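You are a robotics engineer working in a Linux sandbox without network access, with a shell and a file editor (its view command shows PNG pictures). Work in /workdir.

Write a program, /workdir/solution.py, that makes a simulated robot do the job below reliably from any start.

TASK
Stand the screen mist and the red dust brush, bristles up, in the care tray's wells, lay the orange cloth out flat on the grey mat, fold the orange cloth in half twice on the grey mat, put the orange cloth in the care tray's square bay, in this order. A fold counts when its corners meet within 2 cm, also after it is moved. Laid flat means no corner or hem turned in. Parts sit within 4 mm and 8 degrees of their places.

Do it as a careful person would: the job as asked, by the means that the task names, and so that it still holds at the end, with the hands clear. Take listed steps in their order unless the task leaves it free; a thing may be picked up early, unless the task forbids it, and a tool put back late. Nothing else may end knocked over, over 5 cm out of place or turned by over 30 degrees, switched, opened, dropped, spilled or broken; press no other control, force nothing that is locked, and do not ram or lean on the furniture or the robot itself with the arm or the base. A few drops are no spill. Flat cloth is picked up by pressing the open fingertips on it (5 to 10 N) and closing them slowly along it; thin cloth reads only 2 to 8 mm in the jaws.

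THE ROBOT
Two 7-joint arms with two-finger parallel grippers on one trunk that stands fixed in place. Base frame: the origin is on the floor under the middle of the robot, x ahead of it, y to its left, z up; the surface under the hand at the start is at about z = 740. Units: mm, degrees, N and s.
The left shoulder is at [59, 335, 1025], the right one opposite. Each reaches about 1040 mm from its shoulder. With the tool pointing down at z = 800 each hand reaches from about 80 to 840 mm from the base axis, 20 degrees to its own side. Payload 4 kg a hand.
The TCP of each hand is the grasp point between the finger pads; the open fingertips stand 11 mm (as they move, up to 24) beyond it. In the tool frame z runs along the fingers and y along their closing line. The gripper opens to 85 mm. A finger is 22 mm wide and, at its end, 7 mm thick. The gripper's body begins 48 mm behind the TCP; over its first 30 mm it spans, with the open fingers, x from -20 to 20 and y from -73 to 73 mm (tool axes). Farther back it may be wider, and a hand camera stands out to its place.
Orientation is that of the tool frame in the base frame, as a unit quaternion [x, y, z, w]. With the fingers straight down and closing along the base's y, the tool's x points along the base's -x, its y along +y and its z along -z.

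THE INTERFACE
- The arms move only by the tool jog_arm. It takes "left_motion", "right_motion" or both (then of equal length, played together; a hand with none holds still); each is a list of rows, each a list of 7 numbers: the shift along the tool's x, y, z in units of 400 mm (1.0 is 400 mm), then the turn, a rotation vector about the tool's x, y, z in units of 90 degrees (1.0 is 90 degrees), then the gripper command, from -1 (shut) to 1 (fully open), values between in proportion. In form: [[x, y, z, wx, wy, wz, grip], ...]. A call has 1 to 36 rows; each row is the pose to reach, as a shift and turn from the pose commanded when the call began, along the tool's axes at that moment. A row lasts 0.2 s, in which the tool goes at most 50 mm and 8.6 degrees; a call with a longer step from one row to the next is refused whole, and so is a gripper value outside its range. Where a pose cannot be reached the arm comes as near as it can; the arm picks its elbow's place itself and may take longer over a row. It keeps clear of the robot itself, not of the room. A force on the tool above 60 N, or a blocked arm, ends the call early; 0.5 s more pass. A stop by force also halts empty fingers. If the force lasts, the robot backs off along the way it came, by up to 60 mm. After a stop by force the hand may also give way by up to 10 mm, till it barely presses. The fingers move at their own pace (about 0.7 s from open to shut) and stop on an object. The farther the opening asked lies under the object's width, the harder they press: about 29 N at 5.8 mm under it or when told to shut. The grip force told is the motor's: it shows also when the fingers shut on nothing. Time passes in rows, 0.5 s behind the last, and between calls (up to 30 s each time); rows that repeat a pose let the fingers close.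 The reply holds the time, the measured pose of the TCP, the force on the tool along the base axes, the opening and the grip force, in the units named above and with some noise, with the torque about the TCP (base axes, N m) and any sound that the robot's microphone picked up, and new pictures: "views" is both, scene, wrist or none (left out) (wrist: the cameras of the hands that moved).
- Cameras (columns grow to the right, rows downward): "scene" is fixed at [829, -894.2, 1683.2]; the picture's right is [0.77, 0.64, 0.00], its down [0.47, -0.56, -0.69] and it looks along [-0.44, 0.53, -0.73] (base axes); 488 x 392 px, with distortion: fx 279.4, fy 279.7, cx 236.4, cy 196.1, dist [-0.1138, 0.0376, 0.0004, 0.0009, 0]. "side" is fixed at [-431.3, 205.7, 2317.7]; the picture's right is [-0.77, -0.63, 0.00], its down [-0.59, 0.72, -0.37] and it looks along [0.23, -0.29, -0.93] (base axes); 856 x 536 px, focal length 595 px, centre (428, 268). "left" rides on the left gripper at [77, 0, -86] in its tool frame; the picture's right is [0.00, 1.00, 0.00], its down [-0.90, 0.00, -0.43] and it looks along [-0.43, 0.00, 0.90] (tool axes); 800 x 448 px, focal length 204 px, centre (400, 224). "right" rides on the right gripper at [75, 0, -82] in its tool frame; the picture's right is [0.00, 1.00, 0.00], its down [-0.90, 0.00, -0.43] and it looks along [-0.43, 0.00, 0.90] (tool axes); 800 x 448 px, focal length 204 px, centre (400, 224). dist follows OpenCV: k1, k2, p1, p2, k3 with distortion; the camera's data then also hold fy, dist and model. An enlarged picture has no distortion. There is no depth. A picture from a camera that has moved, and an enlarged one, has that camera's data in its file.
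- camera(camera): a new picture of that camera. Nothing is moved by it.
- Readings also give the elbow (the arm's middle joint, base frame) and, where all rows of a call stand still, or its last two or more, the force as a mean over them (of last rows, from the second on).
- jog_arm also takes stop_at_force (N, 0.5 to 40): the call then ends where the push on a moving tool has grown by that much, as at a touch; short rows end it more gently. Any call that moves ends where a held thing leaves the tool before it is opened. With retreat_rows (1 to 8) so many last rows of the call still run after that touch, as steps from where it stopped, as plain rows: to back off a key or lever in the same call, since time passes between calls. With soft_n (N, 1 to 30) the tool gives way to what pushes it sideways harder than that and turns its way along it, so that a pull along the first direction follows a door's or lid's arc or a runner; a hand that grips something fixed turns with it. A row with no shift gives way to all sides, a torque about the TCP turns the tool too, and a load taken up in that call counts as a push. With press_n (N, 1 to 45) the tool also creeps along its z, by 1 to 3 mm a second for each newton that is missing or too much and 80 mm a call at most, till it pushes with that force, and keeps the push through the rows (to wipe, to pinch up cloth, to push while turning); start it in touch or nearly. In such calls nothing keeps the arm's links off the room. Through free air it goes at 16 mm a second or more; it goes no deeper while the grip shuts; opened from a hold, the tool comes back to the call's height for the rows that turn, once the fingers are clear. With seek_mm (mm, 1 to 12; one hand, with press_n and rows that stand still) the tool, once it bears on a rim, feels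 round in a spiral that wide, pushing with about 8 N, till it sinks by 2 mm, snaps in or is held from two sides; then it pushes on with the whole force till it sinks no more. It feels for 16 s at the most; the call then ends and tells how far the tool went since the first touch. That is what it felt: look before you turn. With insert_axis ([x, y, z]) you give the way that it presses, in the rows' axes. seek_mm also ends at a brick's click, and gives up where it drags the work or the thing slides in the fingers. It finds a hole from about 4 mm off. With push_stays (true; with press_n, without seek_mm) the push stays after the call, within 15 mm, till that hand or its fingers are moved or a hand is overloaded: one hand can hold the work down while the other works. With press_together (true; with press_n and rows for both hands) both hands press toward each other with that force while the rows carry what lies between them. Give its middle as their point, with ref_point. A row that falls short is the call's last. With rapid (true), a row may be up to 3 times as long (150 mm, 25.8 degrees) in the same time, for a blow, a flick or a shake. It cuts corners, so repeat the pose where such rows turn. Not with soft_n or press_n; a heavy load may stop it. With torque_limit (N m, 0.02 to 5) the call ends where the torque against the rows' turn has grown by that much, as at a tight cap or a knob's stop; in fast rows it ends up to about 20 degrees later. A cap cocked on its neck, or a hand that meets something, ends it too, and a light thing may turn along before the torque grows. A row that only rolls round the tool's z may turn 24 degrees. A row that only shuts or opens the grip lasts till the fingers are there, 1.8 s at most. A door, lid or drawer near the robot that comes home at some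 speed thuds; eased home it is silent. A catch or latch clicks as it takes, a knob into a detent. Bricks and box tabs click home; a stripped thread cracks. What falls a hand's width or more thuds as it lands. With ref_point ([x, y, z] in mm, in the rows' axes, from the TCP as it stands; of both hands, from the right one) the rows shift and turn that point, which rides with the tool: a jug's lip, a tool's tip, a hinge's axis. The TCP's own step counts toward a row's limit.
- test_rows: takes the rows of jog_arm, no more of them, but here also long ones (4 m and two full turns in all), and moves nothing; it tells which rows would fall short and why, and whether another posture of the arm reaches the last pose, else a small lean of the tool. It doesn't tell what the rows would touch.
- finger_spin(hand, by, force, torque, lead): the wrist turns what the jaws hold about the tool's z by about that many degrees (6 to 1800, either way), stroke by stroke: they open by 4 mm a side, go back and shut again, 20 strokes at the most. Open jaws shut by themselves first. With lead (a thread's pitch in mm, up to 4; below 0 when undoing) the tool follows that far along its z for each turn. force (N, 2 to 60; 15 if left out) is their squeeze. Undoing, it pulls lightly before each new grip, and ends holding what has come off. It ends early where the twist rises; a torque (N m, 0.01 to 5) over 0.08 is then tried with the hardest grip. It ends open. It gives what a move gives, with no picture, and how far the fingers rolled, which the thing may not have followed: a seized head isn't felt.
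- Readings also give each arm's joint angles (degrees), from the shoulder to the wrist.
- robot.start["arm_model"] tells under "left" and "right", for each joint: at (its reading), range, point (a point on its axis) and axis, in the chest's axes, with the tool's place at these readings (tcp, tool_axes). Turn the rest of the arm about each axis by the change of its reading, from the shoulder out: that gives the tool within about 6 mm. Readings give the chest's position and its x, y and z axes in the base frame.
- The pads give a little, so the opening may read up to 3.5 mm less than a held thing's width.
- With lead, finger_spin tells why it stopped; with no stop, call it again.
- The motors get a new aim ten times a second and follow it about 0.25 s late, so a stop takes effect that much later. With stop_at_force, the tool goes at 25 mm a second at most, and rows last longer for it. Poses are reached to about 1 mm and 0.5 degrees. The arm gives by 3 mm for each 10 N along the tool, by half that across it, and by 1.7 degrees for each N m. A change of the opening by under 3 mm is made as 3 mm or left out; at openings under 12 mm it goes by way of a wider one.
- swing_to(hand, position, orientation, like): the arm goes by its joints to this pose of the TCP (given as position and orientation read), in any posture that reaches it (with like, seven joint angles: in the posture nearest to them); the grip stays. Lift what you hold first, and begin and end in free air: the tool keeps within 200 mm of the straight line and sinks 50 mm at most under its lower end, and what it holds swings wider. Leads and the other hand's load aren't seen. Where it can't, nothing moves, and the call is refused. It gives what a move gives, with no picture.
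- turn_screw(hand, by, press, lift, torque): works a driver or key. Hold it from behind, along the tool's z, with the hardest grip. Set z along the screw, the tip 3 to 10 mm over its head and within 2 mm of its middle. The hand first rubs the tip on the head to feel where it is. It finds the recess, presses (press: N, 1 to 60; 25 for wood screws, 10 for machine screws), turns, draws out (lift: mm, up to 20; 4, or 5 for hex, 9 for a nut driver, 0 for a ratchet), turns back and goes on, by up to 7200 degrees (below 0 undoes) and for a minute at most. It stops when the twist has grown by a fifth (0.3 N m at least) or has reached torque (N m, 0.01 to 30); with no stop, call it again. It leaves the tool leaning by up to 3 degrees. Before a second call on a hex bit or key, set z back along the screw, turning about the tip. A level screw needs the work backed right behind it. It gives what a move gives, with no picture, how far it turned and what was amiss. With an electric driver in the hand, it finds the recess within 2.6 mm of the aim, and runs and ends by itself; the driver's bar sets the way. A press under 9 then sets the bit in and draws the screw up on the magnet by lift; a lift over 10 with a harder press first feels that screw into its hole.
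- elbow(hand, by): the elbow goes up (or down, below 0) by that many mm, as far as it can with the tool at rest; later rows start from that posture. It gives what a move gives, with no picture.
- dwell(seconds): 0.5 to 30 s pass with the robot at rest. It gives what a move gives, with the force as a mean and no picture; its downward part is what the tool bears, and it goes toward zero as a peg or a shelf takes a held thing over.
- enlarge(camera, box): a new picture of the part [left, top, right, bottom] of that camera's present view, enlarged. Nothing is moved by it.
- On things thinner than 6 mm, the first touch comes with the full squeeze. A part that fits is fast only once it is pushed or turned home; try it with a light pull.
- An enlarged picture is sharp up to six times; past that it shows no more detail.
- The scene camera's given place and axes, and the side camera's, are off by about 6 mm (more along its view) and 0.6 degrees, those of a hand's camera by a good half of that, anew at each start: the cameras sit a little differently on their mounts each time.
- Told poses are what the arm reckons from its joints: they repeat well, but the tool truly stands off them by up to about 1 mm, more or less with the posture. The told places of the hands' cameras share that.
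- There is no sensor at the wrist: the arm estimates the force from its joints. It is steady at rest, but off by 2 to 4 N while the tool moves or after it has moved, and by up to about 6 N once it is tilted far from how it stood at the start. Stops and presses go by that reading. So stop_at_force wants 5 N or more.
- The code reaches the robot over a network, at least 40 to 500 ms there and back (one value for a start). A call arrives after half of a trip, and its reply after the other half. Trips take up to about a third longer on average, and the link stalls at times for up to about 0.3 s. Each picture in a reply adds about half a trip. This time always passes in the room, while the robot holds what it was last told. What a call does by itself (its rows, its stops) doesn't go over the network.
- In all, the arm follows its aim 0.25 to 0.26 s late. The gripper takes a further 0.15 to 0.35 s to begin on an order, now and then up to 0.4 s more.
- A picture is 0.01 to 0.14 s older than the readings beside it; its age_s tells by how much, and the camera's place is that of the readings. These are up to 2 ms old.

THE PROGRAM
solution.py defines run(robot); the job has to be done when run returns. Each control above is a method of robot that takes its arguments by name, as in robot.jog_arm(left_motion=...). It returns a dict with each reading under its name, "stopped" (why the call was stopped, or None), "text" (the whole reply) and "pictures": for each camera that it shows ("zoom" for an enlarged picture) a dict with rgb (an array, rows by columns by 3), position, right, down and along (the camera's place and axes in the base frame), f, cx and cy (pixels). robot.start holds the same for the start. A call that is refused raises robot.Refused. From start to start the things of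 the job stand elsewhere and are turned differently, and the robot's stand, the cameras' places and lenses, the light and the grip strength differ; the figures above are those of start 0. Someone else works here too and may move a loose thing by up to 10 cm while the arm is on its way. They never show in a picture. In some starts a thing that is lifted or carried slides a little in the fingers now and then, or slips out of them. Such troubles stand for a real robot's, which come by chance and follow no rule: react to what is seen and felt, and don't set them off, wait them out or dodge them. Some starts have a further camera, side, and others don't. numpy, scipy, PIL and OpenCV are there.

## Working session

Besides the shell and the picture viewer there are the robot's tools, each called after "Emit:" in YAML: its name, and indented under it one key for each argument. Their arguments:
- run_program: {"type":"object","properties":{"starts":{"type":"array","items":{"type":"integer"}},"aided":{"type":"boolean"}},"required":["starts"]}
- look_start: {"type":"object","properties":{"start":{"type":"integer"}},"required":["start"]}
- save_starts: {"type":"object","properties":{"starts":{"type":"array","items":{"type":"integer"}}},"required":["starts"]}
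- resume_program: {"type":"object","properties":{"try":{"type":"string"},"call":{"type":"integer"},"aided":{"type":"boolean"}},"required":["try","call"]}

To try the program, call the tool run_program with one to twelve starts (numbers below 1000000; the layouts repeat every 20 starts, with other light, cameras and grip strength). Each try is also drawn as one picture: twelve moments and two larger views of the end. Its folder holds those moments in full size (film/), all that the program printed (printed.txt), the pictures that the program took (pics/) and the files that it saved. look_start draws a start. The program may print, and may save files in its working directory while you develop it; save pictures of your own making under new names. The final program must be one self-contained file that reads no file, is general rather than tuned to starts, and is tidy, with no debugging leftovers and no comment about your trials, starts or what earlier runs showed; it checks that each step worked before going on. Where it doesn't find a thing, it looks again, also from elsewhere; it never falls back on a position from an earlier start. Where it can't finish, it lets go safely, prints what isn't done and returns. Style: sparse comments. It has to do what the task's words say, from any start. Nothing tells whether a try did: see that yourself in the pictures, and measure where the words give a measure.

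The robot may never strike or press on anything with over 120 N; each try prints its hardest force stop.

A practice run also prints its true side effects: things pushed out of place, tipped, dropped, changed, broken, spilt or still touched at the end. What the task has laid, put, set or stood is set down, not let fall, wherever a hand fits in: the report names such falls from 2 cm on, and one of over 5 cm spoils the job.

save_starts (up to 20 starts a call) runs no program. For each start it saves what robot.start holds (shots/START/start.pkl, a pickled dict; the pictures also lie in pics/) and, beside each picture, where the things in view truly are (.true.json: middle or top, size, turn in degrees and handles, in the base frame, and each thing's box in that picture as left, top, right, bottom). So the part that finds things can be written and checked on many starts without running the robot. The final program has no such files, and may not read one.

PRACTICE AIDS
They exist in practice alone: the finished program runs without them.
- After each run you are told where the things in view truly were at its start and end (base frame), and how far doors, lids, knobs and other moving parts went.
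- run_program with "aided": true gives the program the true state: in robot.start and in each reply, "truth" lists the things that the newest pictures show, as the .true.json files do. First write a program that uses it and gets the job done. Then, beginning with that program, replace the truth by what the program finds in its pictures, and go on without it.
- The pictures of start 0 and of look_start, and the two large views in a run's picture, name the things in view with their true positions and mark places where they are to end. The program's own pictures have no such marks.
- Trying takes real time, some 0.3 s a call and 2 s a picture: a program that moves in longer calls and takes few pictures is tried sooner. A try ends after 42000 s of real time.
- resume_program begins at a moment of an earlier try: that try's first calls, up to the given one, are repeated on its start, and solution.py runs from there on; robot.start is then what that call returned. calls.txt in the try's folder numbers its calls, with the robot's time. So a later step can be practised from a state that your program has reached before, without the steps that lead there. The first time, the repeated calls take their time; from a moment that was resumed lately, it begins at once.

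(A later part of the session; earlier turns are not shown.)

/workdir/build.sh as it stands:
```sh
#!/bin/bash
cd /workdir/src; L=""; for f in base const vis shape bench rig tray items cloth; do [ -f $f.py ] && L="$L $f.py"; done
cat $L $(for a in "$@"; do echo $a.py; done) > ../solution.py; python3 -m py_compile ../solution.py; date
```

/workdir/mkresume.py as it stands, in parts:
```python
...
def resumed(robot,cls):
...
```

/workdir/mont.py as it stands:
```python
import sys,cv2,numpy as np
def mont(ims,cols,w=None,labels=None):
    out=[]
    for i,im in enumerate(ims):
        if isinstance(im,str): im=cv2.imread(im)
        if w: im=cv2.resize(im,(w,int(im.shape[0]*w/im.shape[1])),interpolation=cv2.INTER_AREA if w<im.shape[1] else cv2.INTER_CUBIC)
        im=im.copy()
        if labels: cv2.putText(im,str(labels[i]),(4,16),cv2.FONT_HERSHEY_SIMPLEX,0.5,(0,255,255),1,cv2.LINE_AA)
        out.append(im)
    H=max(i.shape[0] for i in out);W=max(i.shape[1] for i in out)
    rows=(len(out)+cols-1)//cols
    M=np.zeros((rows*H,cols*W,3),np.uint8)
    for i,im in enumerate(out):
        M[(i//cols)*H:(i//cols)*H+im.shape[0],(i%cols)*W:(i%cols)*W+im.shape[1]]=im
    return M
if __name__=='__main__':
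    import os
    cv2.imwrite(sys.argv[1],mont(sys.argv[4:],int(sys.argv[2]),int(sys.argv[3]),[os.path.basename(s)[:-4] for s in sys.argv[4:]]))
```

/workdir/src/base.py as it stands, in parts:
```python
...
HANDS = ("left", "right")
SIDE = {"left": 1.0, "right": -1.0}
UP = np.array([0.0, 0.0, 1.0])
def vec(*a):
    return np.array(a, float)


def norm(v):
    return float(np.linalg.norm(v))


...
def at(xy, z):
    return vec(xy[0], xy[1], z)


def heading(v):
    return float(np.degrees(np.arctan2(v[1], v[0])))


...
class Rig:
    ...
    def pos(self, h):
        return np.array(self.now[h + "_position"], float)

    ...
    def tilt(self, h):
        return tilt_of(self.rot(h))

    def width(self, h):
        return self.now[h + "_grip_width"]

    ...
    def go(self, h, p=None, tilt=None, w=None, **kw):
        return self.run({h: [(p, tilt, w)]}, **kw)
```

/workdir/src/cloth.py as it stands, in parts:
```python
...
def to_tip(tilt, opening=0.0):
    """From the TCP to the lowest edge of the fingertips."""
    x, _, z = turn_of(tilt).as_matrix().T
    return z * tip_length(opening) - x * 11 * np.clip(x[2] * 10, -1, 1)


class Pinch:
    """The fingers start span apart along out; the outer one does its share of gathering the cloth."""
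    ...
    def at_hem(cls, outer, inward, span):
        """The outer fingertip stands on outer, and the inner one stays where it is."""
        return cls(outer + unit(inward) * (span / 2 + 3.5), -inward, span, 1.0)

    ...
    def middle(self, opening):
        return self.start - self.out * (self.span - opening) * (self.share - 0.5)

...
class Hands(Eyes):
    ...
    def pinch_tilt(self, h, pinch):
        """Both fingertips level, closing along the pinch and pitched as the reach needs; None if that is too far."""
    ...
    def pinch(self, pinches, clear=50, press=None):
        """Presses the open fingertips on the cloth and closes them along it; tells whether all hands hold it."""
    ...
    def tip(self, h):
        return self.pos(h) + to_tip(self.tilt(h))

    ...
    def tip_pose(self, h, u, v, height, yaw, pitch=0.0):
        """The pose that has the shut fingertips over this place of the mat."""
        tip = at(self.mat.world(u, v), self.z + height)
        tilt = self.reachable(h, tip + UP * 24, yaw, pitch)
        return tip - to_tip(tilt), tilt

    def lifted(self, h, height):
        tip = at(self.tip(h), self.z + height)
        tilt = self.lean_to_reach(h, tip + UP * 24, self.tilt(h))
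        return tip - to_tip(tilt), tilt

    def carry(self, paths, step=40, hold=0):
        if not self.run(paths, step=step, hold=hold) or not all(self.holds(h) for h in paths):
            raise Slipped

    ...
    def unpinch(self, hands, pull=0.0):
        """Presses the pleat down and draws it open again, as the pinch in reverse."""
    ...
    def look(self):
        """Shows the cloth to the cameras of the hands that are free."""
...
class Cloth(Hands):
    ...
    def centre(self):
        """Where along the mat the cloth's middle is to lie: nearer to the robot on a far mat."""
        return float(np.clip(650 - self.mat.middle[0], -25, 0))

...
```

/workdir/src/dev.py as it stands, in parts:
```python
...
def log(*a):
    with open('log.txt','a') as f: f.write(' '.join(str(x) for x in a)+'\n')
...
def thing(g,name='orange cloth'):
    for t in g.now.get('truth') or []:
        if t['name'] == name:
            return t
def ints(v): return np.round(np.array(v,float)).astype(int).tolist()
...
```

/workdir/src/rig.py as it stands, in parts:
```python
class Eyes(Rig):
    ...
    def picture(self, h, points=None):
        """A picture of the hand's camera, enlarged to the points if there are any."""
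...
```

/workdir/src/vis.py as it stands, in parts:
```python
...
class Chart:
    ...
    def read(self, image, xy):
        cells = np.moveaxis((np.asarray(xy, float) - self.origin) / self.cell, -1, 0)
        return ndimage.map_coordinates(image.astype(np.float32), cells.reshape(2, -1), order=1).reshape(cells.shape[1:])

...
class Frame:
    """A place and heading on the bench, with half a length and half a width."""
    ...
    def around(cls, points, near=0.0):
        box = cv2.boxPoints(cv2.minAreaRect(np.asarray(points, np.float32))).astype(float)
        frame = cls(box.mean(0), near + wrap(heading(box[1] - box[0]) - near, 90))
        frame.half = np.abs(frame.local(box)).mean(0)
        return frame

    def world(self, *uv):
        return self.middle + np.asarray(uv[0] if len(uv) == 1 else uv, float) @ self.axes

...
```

View /workdir/tmp/a.png

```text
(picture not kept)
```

```bash
cd /workdir && grep -h 'stretch<' runs/012_start*/log.txt | sed 's/ C\[.*\]\] [0-9.]*//; s/\[[-0-9]*,[-0-9]*,1[0-9]*\] \[[-0-9,]*\]//g' | cut -c1-150 | awk '{$2="";$3="";print}' | head -40; grep -h 'held thing' runs/012_start*/log.txt | sed 's/ C\[.*\]\] [0-9.]*//' | cut -c1-200
```

```text
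#34   stretch<lay_away | l w1.9 F[1,-2,2] | r w1.9 F[2,3,0] STOP stopped in row 15 (right hand): the force on the tool changed by as mu
#51   stretch<lay_away | l w3.0 F[1,-2,2] | r w1.9 F[0,1,-2] STOP stopped in row 5 (right hand): the force on the tool changed by as m
#64   stretch<lay_away | l w3.3 F[0,-1,2] | r w1.9 F[0,1,-1] STOP stopped in row 6 (right hand): the force on the tool changed by as
#77   stretch<lay_flat | l w2.2 F[-1,0,1] | r w1.9 F[-1,1,-1] STOP stopped in row 9 (left hand): the force on the tool changed by as
#103   stretch<lay_away | l w1.9 F[-1,-2,1] | r w1.9 F[0,2,0] STOP stopped in row 9 (left hand): the force on the tool changed by as
#34   stretch<lay_away | l w2.0 F[-1,-3,-1] | r w2.4 F[1,4,1] STOP stopped in row 11 (right hand): the force on the tool changed by as
#47   stretch<lay_flat | l w2.0 F[1,-3,0] | r w2.8 F[1,4,0] STOP stopped in row 13 (right hand): the force on the tool changed by as m
#84   stretch<lay_away | l w2.0 F[0,-4,0] | r w2.4 F[1,3,2] STOP stopped in row 9 (right hand): the force on the tool changed by as m
#108   stretch<lay_away | l w2.8 F[0,-3,0] | r w2.4 F[1,4,0] STOP stopped in row 11 (right hand): the force on the tool changed by as
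#34   stretch<lay_away | l w1.9 F[-1,-6,-2] | r w1.6 F[0,5,1] STOP stopped in row 16 (left hand): the force on the tool changed by as m
#46   stretch<lay_away | l w2.4 F[-4,-4,-2] | r w1.6 F[1,5,1] STOP stopped in row 8 (right hand): the force on the tool changed by as
#92   stretch<lay_flat | l w1.9 F[-2,-3,0] | r w2.4 F[0,2,2] STOP stopped in row 9 (right hand): the force on the tool changed by as
#118   stretch<lay_away | l w1.9 F[-1,-4,-1] | r w2.4 F[0,2,1] STOP stopped in row 10 (right hand): the force on the tool changed by
#45   stretch<lay_away | l w2.1 F[1,-1,-1] | r w2.1 F[-2,2,0] STOP stopped in row 9 (left hand): the force on the tool changed by as mu
#58   stretch<lay_away | l w2.3 F[1,-2,-1] | r w2.3 F[0,2,2] STOP stopped in row 9 (right hand): the force on the tool changed by as
#71   stretch<lay_away | l w2.1 F[1,-2,0] | r w2.1 F[0,3,-2] STOP stopped in row 9 (right hand): the force on the tool changed by as
#84   stretch<lay_away | l w2.7 F[0,-1,-1] | r w3.1 F[-1,4,-2] STOP stopped in row 9 (left hand): the force on the tool changed by as
#97   stretch<lay_away | l w2.1 F[1,-3,-1] | r w3.1 F[-2,4,0] STOP stopped in row 5 (left hand): the force on the tool changed by as
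#110   stretch<lay_away | l w2.3 F[-1,-2,0] | r w2.7 F[-2,1,-1] STOP stopped in row 5 (left hand): the force on the tool changed by a
#123   stretch<lay_away | l w2.1 F[2,-2,-1] | r w3.1 F[-1,4,-2] STOP stopped in row 9 (right hand): the force on the tool changed by
#146   stretch<lay_away | l w2.1 F[1,-2,0] | r w2.3 F[0,0,-2] STOP stopped in row 12 (right hand): the force on the tool changed by a
#158   stretch<lay_away | l w2.1 F[2,0,0] | r w0.0 F[0,0,1] STOP stopped in row 7 (right hand): the held thing left the tool; the com
#34   stretch<lay_away | l w2.4 F[0,-4,1] | r w2.4 F[0,4,0] STOP stopped in row 13 (right hand): the force on the tool changed by as mu
#46   stretch<lay_away | l w2.8 F[-1,-4,1] | r w2.4 F[0,3,-1] STOP stopped in row 5 (left hand): the force on the tool changed by as mu
#91   stretch<lay_away | l w0.0 F[-1,0,-1] | r w2.8 F[-1,0,-1] STOP stopped in row 6 (left hand): the held thing left the tool; the c
#163   stretch<lay_away | l w2.0 F[0,0,0] | r w0.0 F[0,2,-2] STOP stopped in row 18 (right hand): the held thing left the tool; the c
#34   stretch<lay_away | l w2.0 F[1,-6,0] | r w2.0 F[0,4,-1] STOP stopped in row 19 (right hand): the force on the tool changed by as m
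#47   stretch<lay_away | l w2.4 F[2,-5,1] | r w2.7 F[0,4,0] STOP stopped in row 13 (right hand): the force on the tool changed by as m
#60   stretch<lay_away | l w2.4 F[2,-8,0] | r w1.5 F[-1,4,0] STOP stopped in row 3 (right hand): the force on the tool changed by as
#73   stretch<lay_away | l w3.6 F[1,-3,0] | r w2.0 F[1,3,0] STOP stopped in row 7 (left hand): the force on the tool changed by as mu
#98   stretch<lay_away | l w2.4 F[2,-4,2] | r w2.4 F[0,3,0] STOP stopped in row 8 (right hand): the force on the tool changed by as m
#111   stretch<lay_away | l w2.0 F[-1,-4,-1] | r w2.7 F[1,3,-1] STOP stopped in row 4 (left hand): the force on the tool changed by a
#146   stretch<lay_away | l w2.4 F[1,-2,-1] | r w2.4 F[0,2,-1] STOP stopped in row 7 (left hand): the force on the tool changed by as
#47   stretch<lay_away | l w2.0 F[-1,-4,0] | r w2.4 F[-2,2,0] STOP stopped in row 12 (left hand): the force on the tool changed by as
#64   stretch<lay_away | l w2.4 F[1,-6,0] | r w2.4 F[0,4,-1] STOP stopped in row 6 (left hand): the force on the tool changed by as m
#77   stretch<lay_away | l w2.4 F[0,-2,0] | r w0.0 F[-1,0,-2] STOP stopped in row 15 (right hand): the held thing left the tool; the
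#102   stretch<lay_away | l w2.0 F[-2,-3,-1] | r w2.8 F[-1,1,-3] STOP stopped in row 15 (left hand): the force on the tool changed by
#114   stretch<lay_away | l w2.0 F[-2,-4,-1] | r w2.4 F[0,2,0] STOP stopped in row 9 (right hand): the force on the tool changed by a
#34   stretch<lay_away | l w1.9 F[0,-4,0] | r w2.3 F[0,4,1] STOP stopped in row 18 (right hand): the force on the tool changed by as mu
#47   stretch<lay_away | l w1.9 F[-1,-3,-1] | r w1.5 F[1,2,0] STOP stopped in row 18 (left hand): the force on the tool changed by as
#124 260.3s/2145 jog_ pinch<folds | l [688,4,766] [-87,0,0] w24.8 F[-1,0,2] T0.03 r0.0 | r [701,-256,764] [93,0,0] w36.6 F[0,-2,-1] T0.11 r0.2 STOP stopped in row 3 (right hand): the held thing left t
#32 67.7s/415 jog_ pinch<open_up | l [499,8,780] [-22,0,0] w0.0 F[0,-1,-2] STOP stopped in row 3 (left hand): the held thing left the tool; the comman
#158 347.9s/4101 jog_ stretch<lay_away | l [422,112,1081] [-60,8,0] w2.1 F[2,0,0] | r [426,-107,1080] [7,8,0] w0.0 F[0,0,1] STOP stopped in row 7 (right hand): the held thing left the tool; the comma
#67 143.1s/1257 jog_ pinch<open_up | l [668,-92,777] [-68,10,0] w0.0 F[0,0,0] STOP stopped in row 3 (left hand): the held thing left the tool; the comman
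#78 161.7s/1543 jog_ pinch<open_up | l [668,-100,779] [-66,12,0] w0.0 F[-1,0,-1] STOP stopped in row 3 (left hand): the held thing left the tool; the comman
#91 185.8s/1889 jog_ stretch<lay_away | l [571,105,1083] [-40,8,1] w0.0 F[-1,0,-1] | r [575,-96,1078] [60,7,0] w2.8 F[-1,0,-1] STOP stopped in row 6 (left hand): the held thing left the tool; the comm
#139 270.5s/2897 jog_ pinch<open_up | r [600,-100,779] [9,0,0] w0.0 F[0,0,-1] STOP stopped in row 3 (right hand): the held thing left the tool; the comma
#163 320.0s/3537 jog_ stretch<lay_away | l [572,192,1079] [33,8,0] w2.0 F[0,0,0] | r [576,-194,1081] [10,8,0] w0.0 F[0,2,-2] STOP stopped in row 18 (right hand): the held thing left the tool; the comm
#77 174.2s/1558 jog_ stretch<lay_away | l [422,251,1080] [57,8,0] w2.4 F[0,-2,0] | r [423,-28,1080] [60,8,0] w0.0 F[-1,0,-2] STOP stopped in row 15 (right hand): the held thing left the tool; the comm
#43 88.7s/583 jog_ pinch<open_up | l [618,-54,779] [-104,0,0] w0.0 F[1,0,0] STOP stopped in row 3 (left hand): the held thing left the tool; the comman
```

```bash
cd /workdir && sed -n '/^FLAT/,$p' runs/012_start0/log.txt | grep -v 'enla\|came' | sed 's/[0-9.]*s\/[0-9]* jog_ //; s/<folds//; s/ T-*[0-9.]* r-*[0-9.]*//g' | cut -c1-230 | sed -n '9,70p'; python3 kv.py 4 480 '012_start0/k13[8-9]*' '012_start0/k1[4-8]*'
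```

```text
#126 pinch | l [688,3,765] [-87,0,0] w0.0 F[0,1,2] | r [701,-256,766] [93,0,0] w0.0 F[0,0,0] C[[834,-221,741],[566,-280,742],[561,16,741],[820,30,741]] 0.91
#127 unpinch<pinch | l [688,3,765] [-87,0,0] w0.0 F[-1,1,6] | r [701,-256,765] [93,0,0] w0.0 F[-2,0,5] C[[834,-221,741],[566,-280,742],[561,16,741],[820,30,741]] 0.91
#128 unpinch<pinch | l [688,4,762] [-87,0,0] w51.4 F[1,0,4] | r [702,-256,762] [93,0,0] w51.1 F[-1,0,5] C[[834,-221,741],[566,-280,742],[560,16,744],[820,30,741]] 0.91
#129 unpinch<pinch | l [688,3,792] [-87,0,0] w51.4 F[-1,0,1] | r [702,-256,789] [93,0,0] w51.1 F[0,-1,-1] C[[834,-221,741],[566,-280,742],[560,16,743],[820,30,741]] 0.91
>> pinch False
#130 look | l [577,94,1058] [0,8,0] w85.1 F[1,0,1] | r [576,-236,1058] [0,8,0] w85.1 F[-1,-2,-1] C[[834,-221,741],[566,-280,742],[560,16,743],[820,30,741]] 0.91
   PINCH left start [692, 5] out 2 span 52.0 share 0.5 tilt [-87.50541912   0.           0.        ]
   PINCH right start [703, -259] out 2 span 52.0 share 0.5 tilt [92.49458088  0.          0.        ]
#133 pinch | l [693,5,810] [-88,0,0] w52.5 F[0,0,1] | r [703,-259,808] [93,0,0] w52.5 F[1,0,1] C[[834,-221,741],[566,-280,742],[560,16,743],[820,30,741]] 0.91
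#134 pinch | l [691,6,762] [-88,0,0] w52.5 F[0,0,1] | r [703,-260,762] [93,0,0] w52.5 F[0,-1,0] C[[834,-221,741],[566,-280,742],[560,16,743],[820,30,741]] 0.91
#135 pinch | l [692,6,762] [-88,0,0] w53.3 F[-4,2,10] | r [705,-259,762] [93,0,0] w50.7 F[0,0,8] C[[834,-221,741],[567,-280,743],[560,16,743],[820,30,741]] 0.91
#136 pinch | l [693,5,766] [-87,0,0] w5.9 F[-2,0,10] | r [705,-259,765] [93,0,0] w5.9 F[-1,-1,9] C[[829,-225,741],[582,-275,742],[583,23,741],[811,30,741]] 0.83
#137 pinch | l [692,6,777] [-88,0,0] w1.9 F[0,1,1] | r [704,-259,777] [93,0,0] w1.9 F[1,0,-1] C[[824,-227,741],[581,-273,742],[586,24,741],[811,30,741]] 0.82
>> pinch True
#140 carry<lay_ridge | l [690,4,885] [-87,2,3] w1.9 F[1,0,0] | r [704,-259,885] [93,0,0] w1.9 F[0,-1,-1] C[[719,-241,742],[670,-261,741],[710,31,758],[715,21,741]] 0.25
#141 carry<lay_ridge | l [732,83,907] [-90,2,6] w1.9 F[0,0,1] | r [732,-177,906] [90,1,-2] w1.9 F[0,-1,-1] C[[727,-167,761],[718,-178,751],[744,114,777],[736,96,756]] 0.15
#144 carry<lay_ridge | l [581,85,768] [-90,0,0] w2.2 F[3,1,4] | r [580,-179,768] [90,0,0] w1.9 F[0,-1,-1] C[[703,-153,742],[711,-181,741],[681,116,741],[701,105,741]] 0.47
#147 lay_ridge | l [526,85,818] [-90,0,0] w50.0 F[0,0,1] | r [524,-178,817] [90,0,0] w50.0 F[1,0,-2] C[[702,-152,742],[709,-181,741],[677,117,741],[693,107,741]] 0.5
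#148 look | l [577,94,1058] [0,8,0] w85.1 F[0,0,1] | r [577,-235,1059] [0,8,0] w85.1 F[0,1,0] C[[702,-152,742],[709,-181,741],[677,117,741],[693,107,741]] 0.5
FOLD1 [634, -35] 0 [74, 151]
#151 folds | r [469,-260,1069] [0,12,0] w85.1 F[0,0,0] C[[702,-152,742],[709,-181,741],[677,117,741],[693,107,741]] 0.5
   PINCH left start [634, -35] out 90 span 46.0 share 0.5 tilt [3.55271368e-14 0.00000000e+00 0.00000000e+00]
#152 pinch | l [633,-35,810] [0,0,0] w45.9 F[0,0,1] C[[702,-152,742],[709,-181,741],[677,117,741],[693,107,741]] 0.5
#153 pinch | l [633,-34,764] [0,0,0] w45.9 F[0,0,0] C[[702,-152,742],[709,-181,741],[677,117,741],[694,107,741]] 0.5
#154 pinch | l [634,-36,763] [0,0,0] w46.2 F[-1,2,8] C[[702,-152,742],[709,-181,741],[677,117,741],[694,107,741]] 0.5
#155 pinch | l [636,-37,766] [-1,0,0] w4.4 F[0,1,9] C[[712,-150,741],[709,-180,741],[677,117,741],[697,92,741]] 0.46
#156 pinch | l [634,-35,779] [0,0,0] w1.9 F[0,1,1] C[[712,-150,741],[709,-180,741],[677,117,741],[699,93,741]] 0.47
>> pinch True
#158 carry<lay_ridge | l [634,-35,894] [0,0,0] w1.9 F[0,0,1] C[[704,-34,746],[681,-175,741],[642,104,741],[697,-21,742]] 0.29
#159 carry<lay_ridge | l [640,-136,917] [-1,9,-8] w1.9 F[0,0,1] C[[733,-139,779],[678,-175,741],[618,-11,741],[718,-127,769]] 0.2
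#161 carry<lay_ridge | l [634,24,768] [0,0,0] w1.9 F[0,1,2] C[[730,-62,741],[657,-171,741],[618,-11,741],[713,-69,747]] 0.27
#163 lay_ridge | l [634,79,817] [0,0,0] w50.3 F[-1,0,1] C[[730,-61,741],[656,-171,741],[618,-11,741],[713,-68,747]] 0.29
#164 look | l [578,94,1059] [0,8,0] w85.1 F[-1,1,0] | r [575,-236,1059] [0,8,0] w85.1 F[0,0,-1] C[[730,-61,741],[656,-171,741],[618,-11,741],[713,-68,747]] 0.29
FOLD2 [648, -50] -26 [79, 106]
#167 folds | r [470,-259,1071] [0,12,0] w85.1 F[-1,0,1] C[[730,-61,741],[656,-171,741],[618,-11,741],[713,-68,747]] 0.29
   PINCH left start [686, 27] out 63 span 46 share 1.0 tilt [-26.31096735   0.           0.        ]
#168 pinch | l [686,26,810] [-26,0,0] w46.2 F[-1,0,2] C[[730,-61,741],[656,-171,741],[618,-11,741],[713,-68,747]] 0.29
#169 pinch | l [686,26,764] [-26,0,0] w46.2 F[0,1,3] C[[730,-61,741],[656,-171,741],[618,-11,741],[713,-68,747]] 0.29
#170 pinch | l [686,27,763] [-26,0,0] w46.6 F[-1,1,8] C[[730,-61,741],[656,-171,741],[618,-11,741],[713,-68,747]] 0.29
#171 pinch | l [678,8,766] [-26,0,0] w2.2 F[0,4,9] C[[730,-64,741],[656,-171,741],[618,-11,741],[714,-70,746]] 0.26
#172 pinch | l [676,6,779] [-26,0,0] w2.2 F[-1,0,1] C[[731,-65,741],[656,-171,741],[618,-11,741],[715,-70,743]] 0.26
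>> pinch True
#174 carry<lay_ridge | l [680,5,934] [-26,4,0] w2.2 F[1,0,1] C[[746,19,826],[639,-161,741],[618,-11,741],[751,8,804]] 0.22
#175 carry<lay_ridge | l [695,-171,956] [-3,21,-16] w2.2 F[0,-1,2] C[[761,-124,866],[639,-162,741],[620,-27,741],[765,-161,826]] 0.18
#177 carry<lay_ridge | l [695,24,768] [0,0,0] w2.2 F[-1,0,2] C[[764,-66,741],[640,-163,741],[619,-26,741],[744,-98,741]] 0.28
#179 lay_ridge | l [695,79,817] [0,0,0] w49.6 F[0,0,1] C[[763,-60,741],[640,-163,741],[619,-26,741],[744,-96,741]] 0.28
#180 look | l [576,94,1059] [0,8,0] w85.1 F[1,0,2] | r [576,-236,1058] [0,8,0] w85.1 F[-2,0,-2] C[[763,-60,741],[640,-163,741],[619,-26,741],[744,-96,741]] 0.28
```

View /workdir/tmp/a.png

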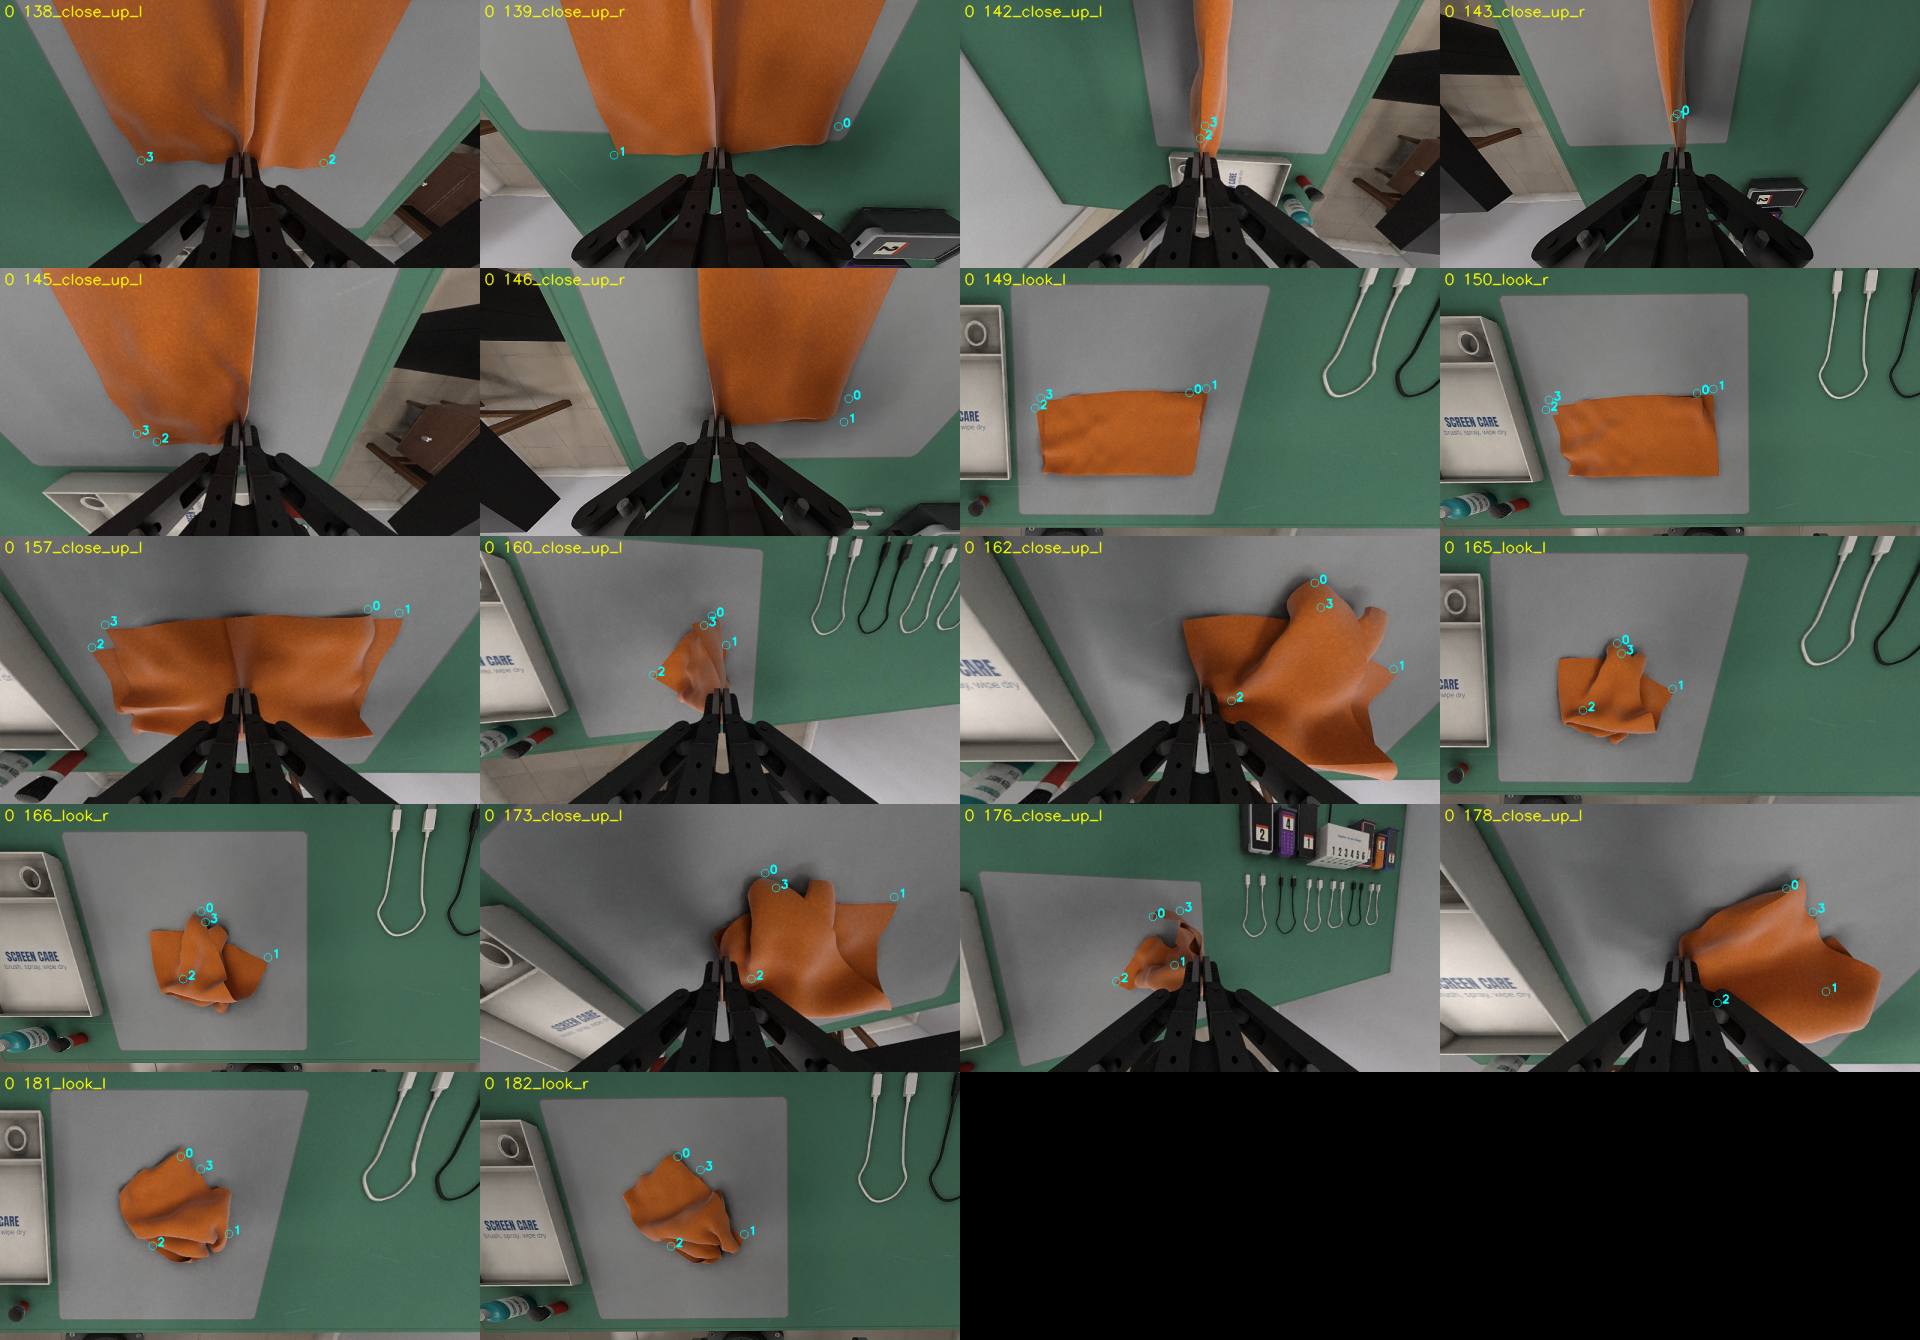

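```bash
cd /workdir && cat mkresume.py; sed -n '74,79p' runs/012_start6/calls.txt | cut -c1-150; cat src/resume.py | cut -c1-200
```

```text
"""usage: mkresume.py try:call ...  -> src/resume.py with what a resumed program lacks"""
import sys,pickle,base64,zlib,re,glob,numpy as np
out=[]
for a in sys.argv[1:]:
    t,c=a.split(':'); k=int(re.search(r'start(\d+)',t)[1])
    st=None
    for f in (f'runs/{t}/start.pkl',f'shots/{k}/start.pkl'):
        try: st=pickle.load(open(f,'rb')); break
        except FileNotFoundError: pass
    st={n:v for n,v in st.items() if n not in('text','truth')}
    st['pictures']={h:dict(st['pictures'][h],rgb=np.zeros((448,800,3),np.uint8)) for h in('left','right')}
    fixes={};mat=None;z=740
    for f in sorted(glob.glob(f'runs/{t}/k*.pkl')):
        d=pickle.load(open(f,'rb')); fixes[d['hand']]=d['fix']; mat=d['mat']; z=d['z']
    out.append(dict(name=a,start=st,fixes=fixes,mat=mat,z=z))
blob=base64.b64encode(zlib.compress(pickle.dumps(out))).decode()
open('src/resume.py','w').write(f'''
import base64 as _b64, zlib as _zlib
_STATES=_pickle.loads(_zlib.decompress(_b64.b64decode("{blob}")))
def resumed(robot,cls):
    now=dict(robot.start)
    log('resume keys',[k for k in now])
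    T={{t['name']:t for t in now.get('truth') or []}}
    def miss(s):
        d=norm(np.array(s['start']['chest position'])-now['chest position'])+100*norm(np.array(s['start']['chest axes'])-now['chest axes']) if 'chest position' in now else 0
        return d+(norm(np.array(T['grey mat']['top'][:2])-s['mat'][0]) if 'grey mat' in T else 0)
    s=min(_STATES,key=miss); log('resumed',s['name'])
    class Proxy:
        start=s['start']
        def __getattr__(self,n): return getattr(robot,n)
    g=cls(Proxy()); g.now.update(now); g.fixes=s['fixes']; g.mat=Frame(*s['mat']); g.z=s['z']; g.name=s['name']
    g.opening={{h:0.0 if g.width(h)<12 else min(85.0,g.width(h)) for h in HANDS}}
    return g
''')
74 164.4 s jog_arm
75 166.1 s jog_arm
76 169.7 s jog_arm
77 169.8 s enlarge
78 170.0 s enlarge
79 172.5 s jog_arm

import base64 as _b64, zlib as _zlib
_STATES=_pickle.loads(_zlib.decompress(_b64.b64decode("eJzs1n2MHOV5APA7n8+YL2M7yCIpJU5AcLEFGFvYKA3s1qcyiOOMsHEbkrjH3t3c7Zrz7Xlvr/YZnDhNzeWULTgwdgBRBWqaFoXSkigNJG52RdqkaT5KmjQBIULtJirEtHEDzUcVhc7OzJoz/
def resumed(robot,cls):
    now=dict(robot.start)
    log('resume keys',[k for k in now])
    T={t['name']:t for t in now.get('truth') or []}
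    def miss(s):
        d=norm(np.array(s['start']['chest position'])-now['chest position'])+100*norm(np.array(s['start']['chest axes'])-now['chest axes']) if 'chest position' in now else 0
        return d+(norm(np.array(T['grey mat']['top'][:2])-s['mat'][0]) if 'grey mat' in T else 0)
    s=min(_STATES,key=miss); log('resumed',s['name'])
    class Proxy:
        start=s['start']
        def __getattr__(self,n): return getattr(robot,n)
    g=cls(Proxy()); g.now.update(now); g.fixes=s['fixes']; g.mat=Frame(*s['mat']); g.z=s['z']; g.name=s['name']
    g.opening={h:0.0 if g.width(h)<12 else min(85.0,g.width(h)) for h in HANDS}
    return g
```

```bash
cd /workdir && python3 mkresume.py 012_start6:76 && cat > src/xlib.py <<'E'

def _wrap(cls,name,before=None):
    f=getattr(cls,name)
    def wrapped(self,*a,**k):
        if before: before(self,*a,**k)
        r=f(self,*a,**k); log('>>',name,r if isinstance(r,(bool,type(None))) else int(r) if isinstance(r,float) else '')
        return r
    setattr(cls,name,wrapped)
def _pb(self,pinches,**k):
    for h,p in pinches.items(): log('   PINCH',h,'start',ints(p.start),'out',int(heading(p.out)),'span',p.span,'share',p.share,'tilt',self.pinch_tilt(h,p))
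_wrap(Hands,'pinch',_pb)
def close_up(g,hands=HANDS):
    for h in hands: g.picture(h)
def ticket():
    try:
        n=int(open('/workdir/tmp/counter').read()); open('/workdir/tmp/counter','w').write(str(n+1)); return n
    except Exception as e:
        log('NOCOUNTER',e); return 0
def box(g,tag):
    s=g.look(); st=Frame.around(s.line,g.mat.angle); log(tag,ints(st.middle),int(st.angle),ints(st.half),'%.2f'%s.open,ints(thing(g)['own_corners']),thing(g)['lies_open']); return s,st
def side_view(g,h,target,side):
    """the free hand looks at the target from low down"""
    p=at(target[:2],g.z+150)+vec(-40,side*230,0)
    g.go(h,p,(-side*80,42),85); return p
def touch_down(g,pinches,press,tilts=None):
    tilts=tilts or {h:g.pinch_tilt(h,k) for h,k in pinches.items()}
    def pose(h,z): k=pinches[h]; return at(k.start,g.z+z)-to_tip(tilts[h],k.span),tilts[h],k.span
    g.run({h:[pose(h,90),pose(h,50)] for h in pinches}); g.run({h:[pose(h,18),pose(h,5)] for h in pinches},step=25)
    g.run({h:[(None,)] for h in pinches},hold=3,press_n=press)
    return tilts
def ease(g,pinches,more,press=6):
    touch_down(g,pinches,press)
    g.run({h:[(g.pos(h)+at(k.out,0)*d/2,None,k.span+d) for d in np.arange(5,more+1,5)] for h,k in pinches.items()},hold=2,press_n=press)
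    g.run({h:[(g.pos(h)+UP*40,)] for h in pinches},step=20)
def lay_ridge(g,hands,place,yaws,way,hang,length):
    def poses(*ps): return {h:[g.tip_pose(h,*place(h,s),z,yaws[h]) for s,z in ps] for h in hands}
    g.carry({h:[g.lifted(h,hang+5)] for h in hands},step=20)
    g.carry(poses((-length-35,hang+25)),step=25,hold=1)
    g.carry(poses((-length-15,hang-5),(-35,30),(-10,10),(0,5)),step=20)
    d=at(way,0)
    g.run({h:[(g.pos(h)+d*w/2,None,w) for w in(10,20,30,40,50)]+[(g.pos(h)+d*25,),(g.pos(h)+d*45+UP*18,),(g.pos(h)+d*55+UP*50,)] for h in hands},step=12)
    for h in hands: del g.grips[h]
def trial(g,name,h,k,press=9,pitch=None,rate=6,lift=50,put=True,eye=None):
    t=g.pinch_tilt(h,k)
    if pitch is not None: t[1]=pitch
    c0=np.array(thing(g)['own_corners'])
    touch_down(g,{h:k},press,{h:t}); n=int(k.span/rate)
    g.run({h:[(g.pos(h)+at(k.middle(w)-k.start,0),None,w) for w in np.linspace(k.span,0,n+1)[1:]]},hold=3,press_n=press)
    c1=np.array(thing(g)['own_corners'])
    g.grips[h]=(k,heading(k.out)-t[0])
    g.run({h:[(g.pos(h)+UP*lift,)]},step=12,hold=1)
    c2=np.array(thing(g)['own_corners'])
    log('TRIAL',name,'w',g.width(h),'closed',ints((c1-c0)[:,:2]),'lifted',ints(c2-c0))
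    close_up(g,[h])
    if eye: g.picture(eye,g.tip(h)+np.array([[a,b,c] for a in(-90,90) for b in(-90,90) for c in(-lift,25)]))
    if put:
        g.run({h:[(g.pos(h)-UP*(g.tip(h)[2]-g.z-3),)]},step=12); g.unpinch([h])
E
cat > src/exp10.py <<'E'

def run(robot):
    g=resumed(robot,Cloth); m=g.mat; log('TICKET',ticket())
    s,sq=box(g,'START')
    ease(g,{h:Pinch.at_hem(sq.world(-sq.half[0]+5,SIDE[h]*(sq.half[1]-18)),sq.axes[0],45) for h in HANDS},25)
    s,sq=box(g,'EASED')
    span=56
    pk={h:Pinch(sq.world(0,SIDE[h]*(sq.half[1]-14)),sq.axes[0],span) for h in HANDS}
    if not g.pinch(pk): return
    close_up(g)
    w=norm(pk['left'].end-pk['right'].end); hang=sq.half[0]-span/2
    yaws={h:m.angle+90*np.sign(g.tilt(h)[0]) for h in HANDS}
    lay_ridge(g,HANDS,lambda h,s:(g.centre()-50-s,SIDE[h]*w/2),yaws,-m.axes[0],hang,hang)
    s,st=box(g,'FOLD1')
    side_view(g,'right',st.middle,-1)
    trial(g,'T1 press20','left',Pinch(st.world(0,0),st.axes[1],60),press=20,eye='right')
E
echo 0 > tmp/counter; ./build.sh dev resume xlib exp10 guard
```

```text
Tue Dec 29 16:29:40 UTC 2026
```

Emit:
resume_program:
  try: "012_start6"
  call: 76
  aided: true

```text
start 6: the program ran to its end; ended at 248 s after 37 calls; force stops 0; side effects: none; picture: runs/013_start6/film.png
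truly, at the start (base frame, mm): screen mist middle [343.0, 343.0, 785.0], turned -81.0 degrees; red dust brush middle [344.0, 250.0, 768.0], turned -147.0 degrees; orange cloth middle [411.0, -296.0, 762.0], its own corners [[423.0, -301.0, 741.0], [411.0, -393.0, 741.0], [399.0, -279.0, 807.0], [459.0, -199.0, 741.0]], 24% lying open; grey mat top [518.0, 5.0, 740.0], turned -90.0 degrees; care tray's square bay top [507.0, 315.0, 744.0], turned -90.0 degrees; care tray middle [538.0, 315.0, 755.0], turned -90.0 degrees; white charging lead middle [617.0, -360.0, 742.0]
truly, at the end (base frame, mm): screen mist middle [343.0, 343.0, 785.0], turned -81.0 degrees; red dust brush middle [344.0, 250.0, 768.0], turned -147.0 degrees; orange cloth middle [529.0, 2.0, 743.0], its own corners [[614.0, 108.0, 741.0], [592.0, 151.0, 741.0], [593.0, -148.0, 741.0], [600.0, -110.0, 742.0]], 49% lying open; grey mat top [518.0, 5.0, 740.0], turned -90.0 degrees; care tray's square bay top [507.0, 315.0, 744.0], turned -90.0 degrees; white charging lead middle [617.0, -360.0, 742.0]; small flat plug middle [716.0, -334.0, 744.0], turned -90.0 degrees; care tray middle [538.0, 315.0, 755.0], turned -90.0 degrees; wide plug middle [717.0, -386.0, 744.0], turned -90.0 degrees; black charging lead middle [617.0, -484.0, 742.0]; round pin plug middle [720.0, -458.0, 744.0], turned -90.0 degrees; wide plug middle [717.0, -510.0, 744.0], turned -90.0 degrees; silver phone middle [851.0, -355.0, 772.0], turned -90.0 degrees; purple phone middle [833.0, -440.0, 772.0], turned -90.0 degrees; white charging lead middle [617.0, -608.0, 742.0]
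```

```bash
cd /workdir; cat tmp/counter; echo; grep -v '^#\|resume keys' runs/013_start6/log.txt | cut -c1-200; grep 'touch_down<trial\|trial<\|unpinch' runs/013_start6/log.txt | cut -c1-170; python3 kv.py 3 560 '013_start6/k*_r.pkl' '013_start6/k*close*_l.pkl'; wc -l runs/013_start6/calls.txt; tail -2 runs/013_start6/calls.txt
```

```text
1
resumed 012_start6:76
TICKET 0
START [542, 6] 0 [139, 148] 0.94 [[676, 152, 743], [402, 150, 741], [400, -139, 741], [677, -131, 741]] 0.93
EASED [537, 6] 0 [144, 148] 0.96 [[676, 152, 743], [391, 149, 741], [391, -138, 741], [677, -131, 741]] 0.96
   PINCH left start [537, 140] out 0 span 56 share 0.5 tilt [-89.97298462   0.           0.        ]
   PINCH right start [537, -128] out 0 span 56 share 0.5 tilt [90.02701538  0.          0.        ]
>> pinch True
FOLD1 [522, 3] 0 [75, 151] 0.51 [[589, 152, 741], [592, 151, 741], [593, -148, 741], [591, -136, 742]] 0.51
TRIAL T1 press20 w 2.0 closed [[16, -32], [0, 0], [0, 0], [3, 19]] lifted [[19, -46, 0], [0, 0, 0], [0, 0, 0], [7, 31, -1]]
#27 224.5s/2089 jog_ touch_down<trial | l [522,2,809] [0,0,0] w60.5 F[0,0,0] C[[589,152,741],[592,151,741],[593,-148,741],[591,-136,742]] 0.51
#28 225.7s/2093 jog_ touch_down<trial | l [521,3,764] [1,0,0] w60.5 F[0,0,1] C[[589,152,741],[592,151,741],[593,-148,741],[591,-136,742]] 0.51
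#29 227.8s/2118 jog_ touch_down<trial | l [522,1,760] [0,0,0] w61.9 F[-5,3,20] T0.24 r0.2 C[[589,152,741],[592,151,741],[593,-148,741],[591,-136,742]] 0.51
#35 242.6s/2322 jog_ unpinch<trial | l [522,2,766] [1,0,0] w2.0 F[-2,0,4] T-0.09 r0.3 C[[613,107,741],[592,151,741],[593,-148,741],[601,-104,741]] 0.47
#36 247.2s/2371 jog_ unpinch<trial | l [521,2,760] [0,0,0] w65.5 F[0,0,4] T0.10 r0.1 C[[614,109,741],[592,151,741],[593,-148,741],[600,-110,742]] 0.49
#37 248.2s/2378 jog_ unpinch<trial | l [522,2,788] [0,0,0] w65.5 F[0,0,-2] C[[614,108,741],[592,151,741],[593,-148,741],[600,-110,742]] 0.49
113 runs/013_start6/calls.txt
112 247.2 s jog_arm
113 248.2 s jog_arm
```

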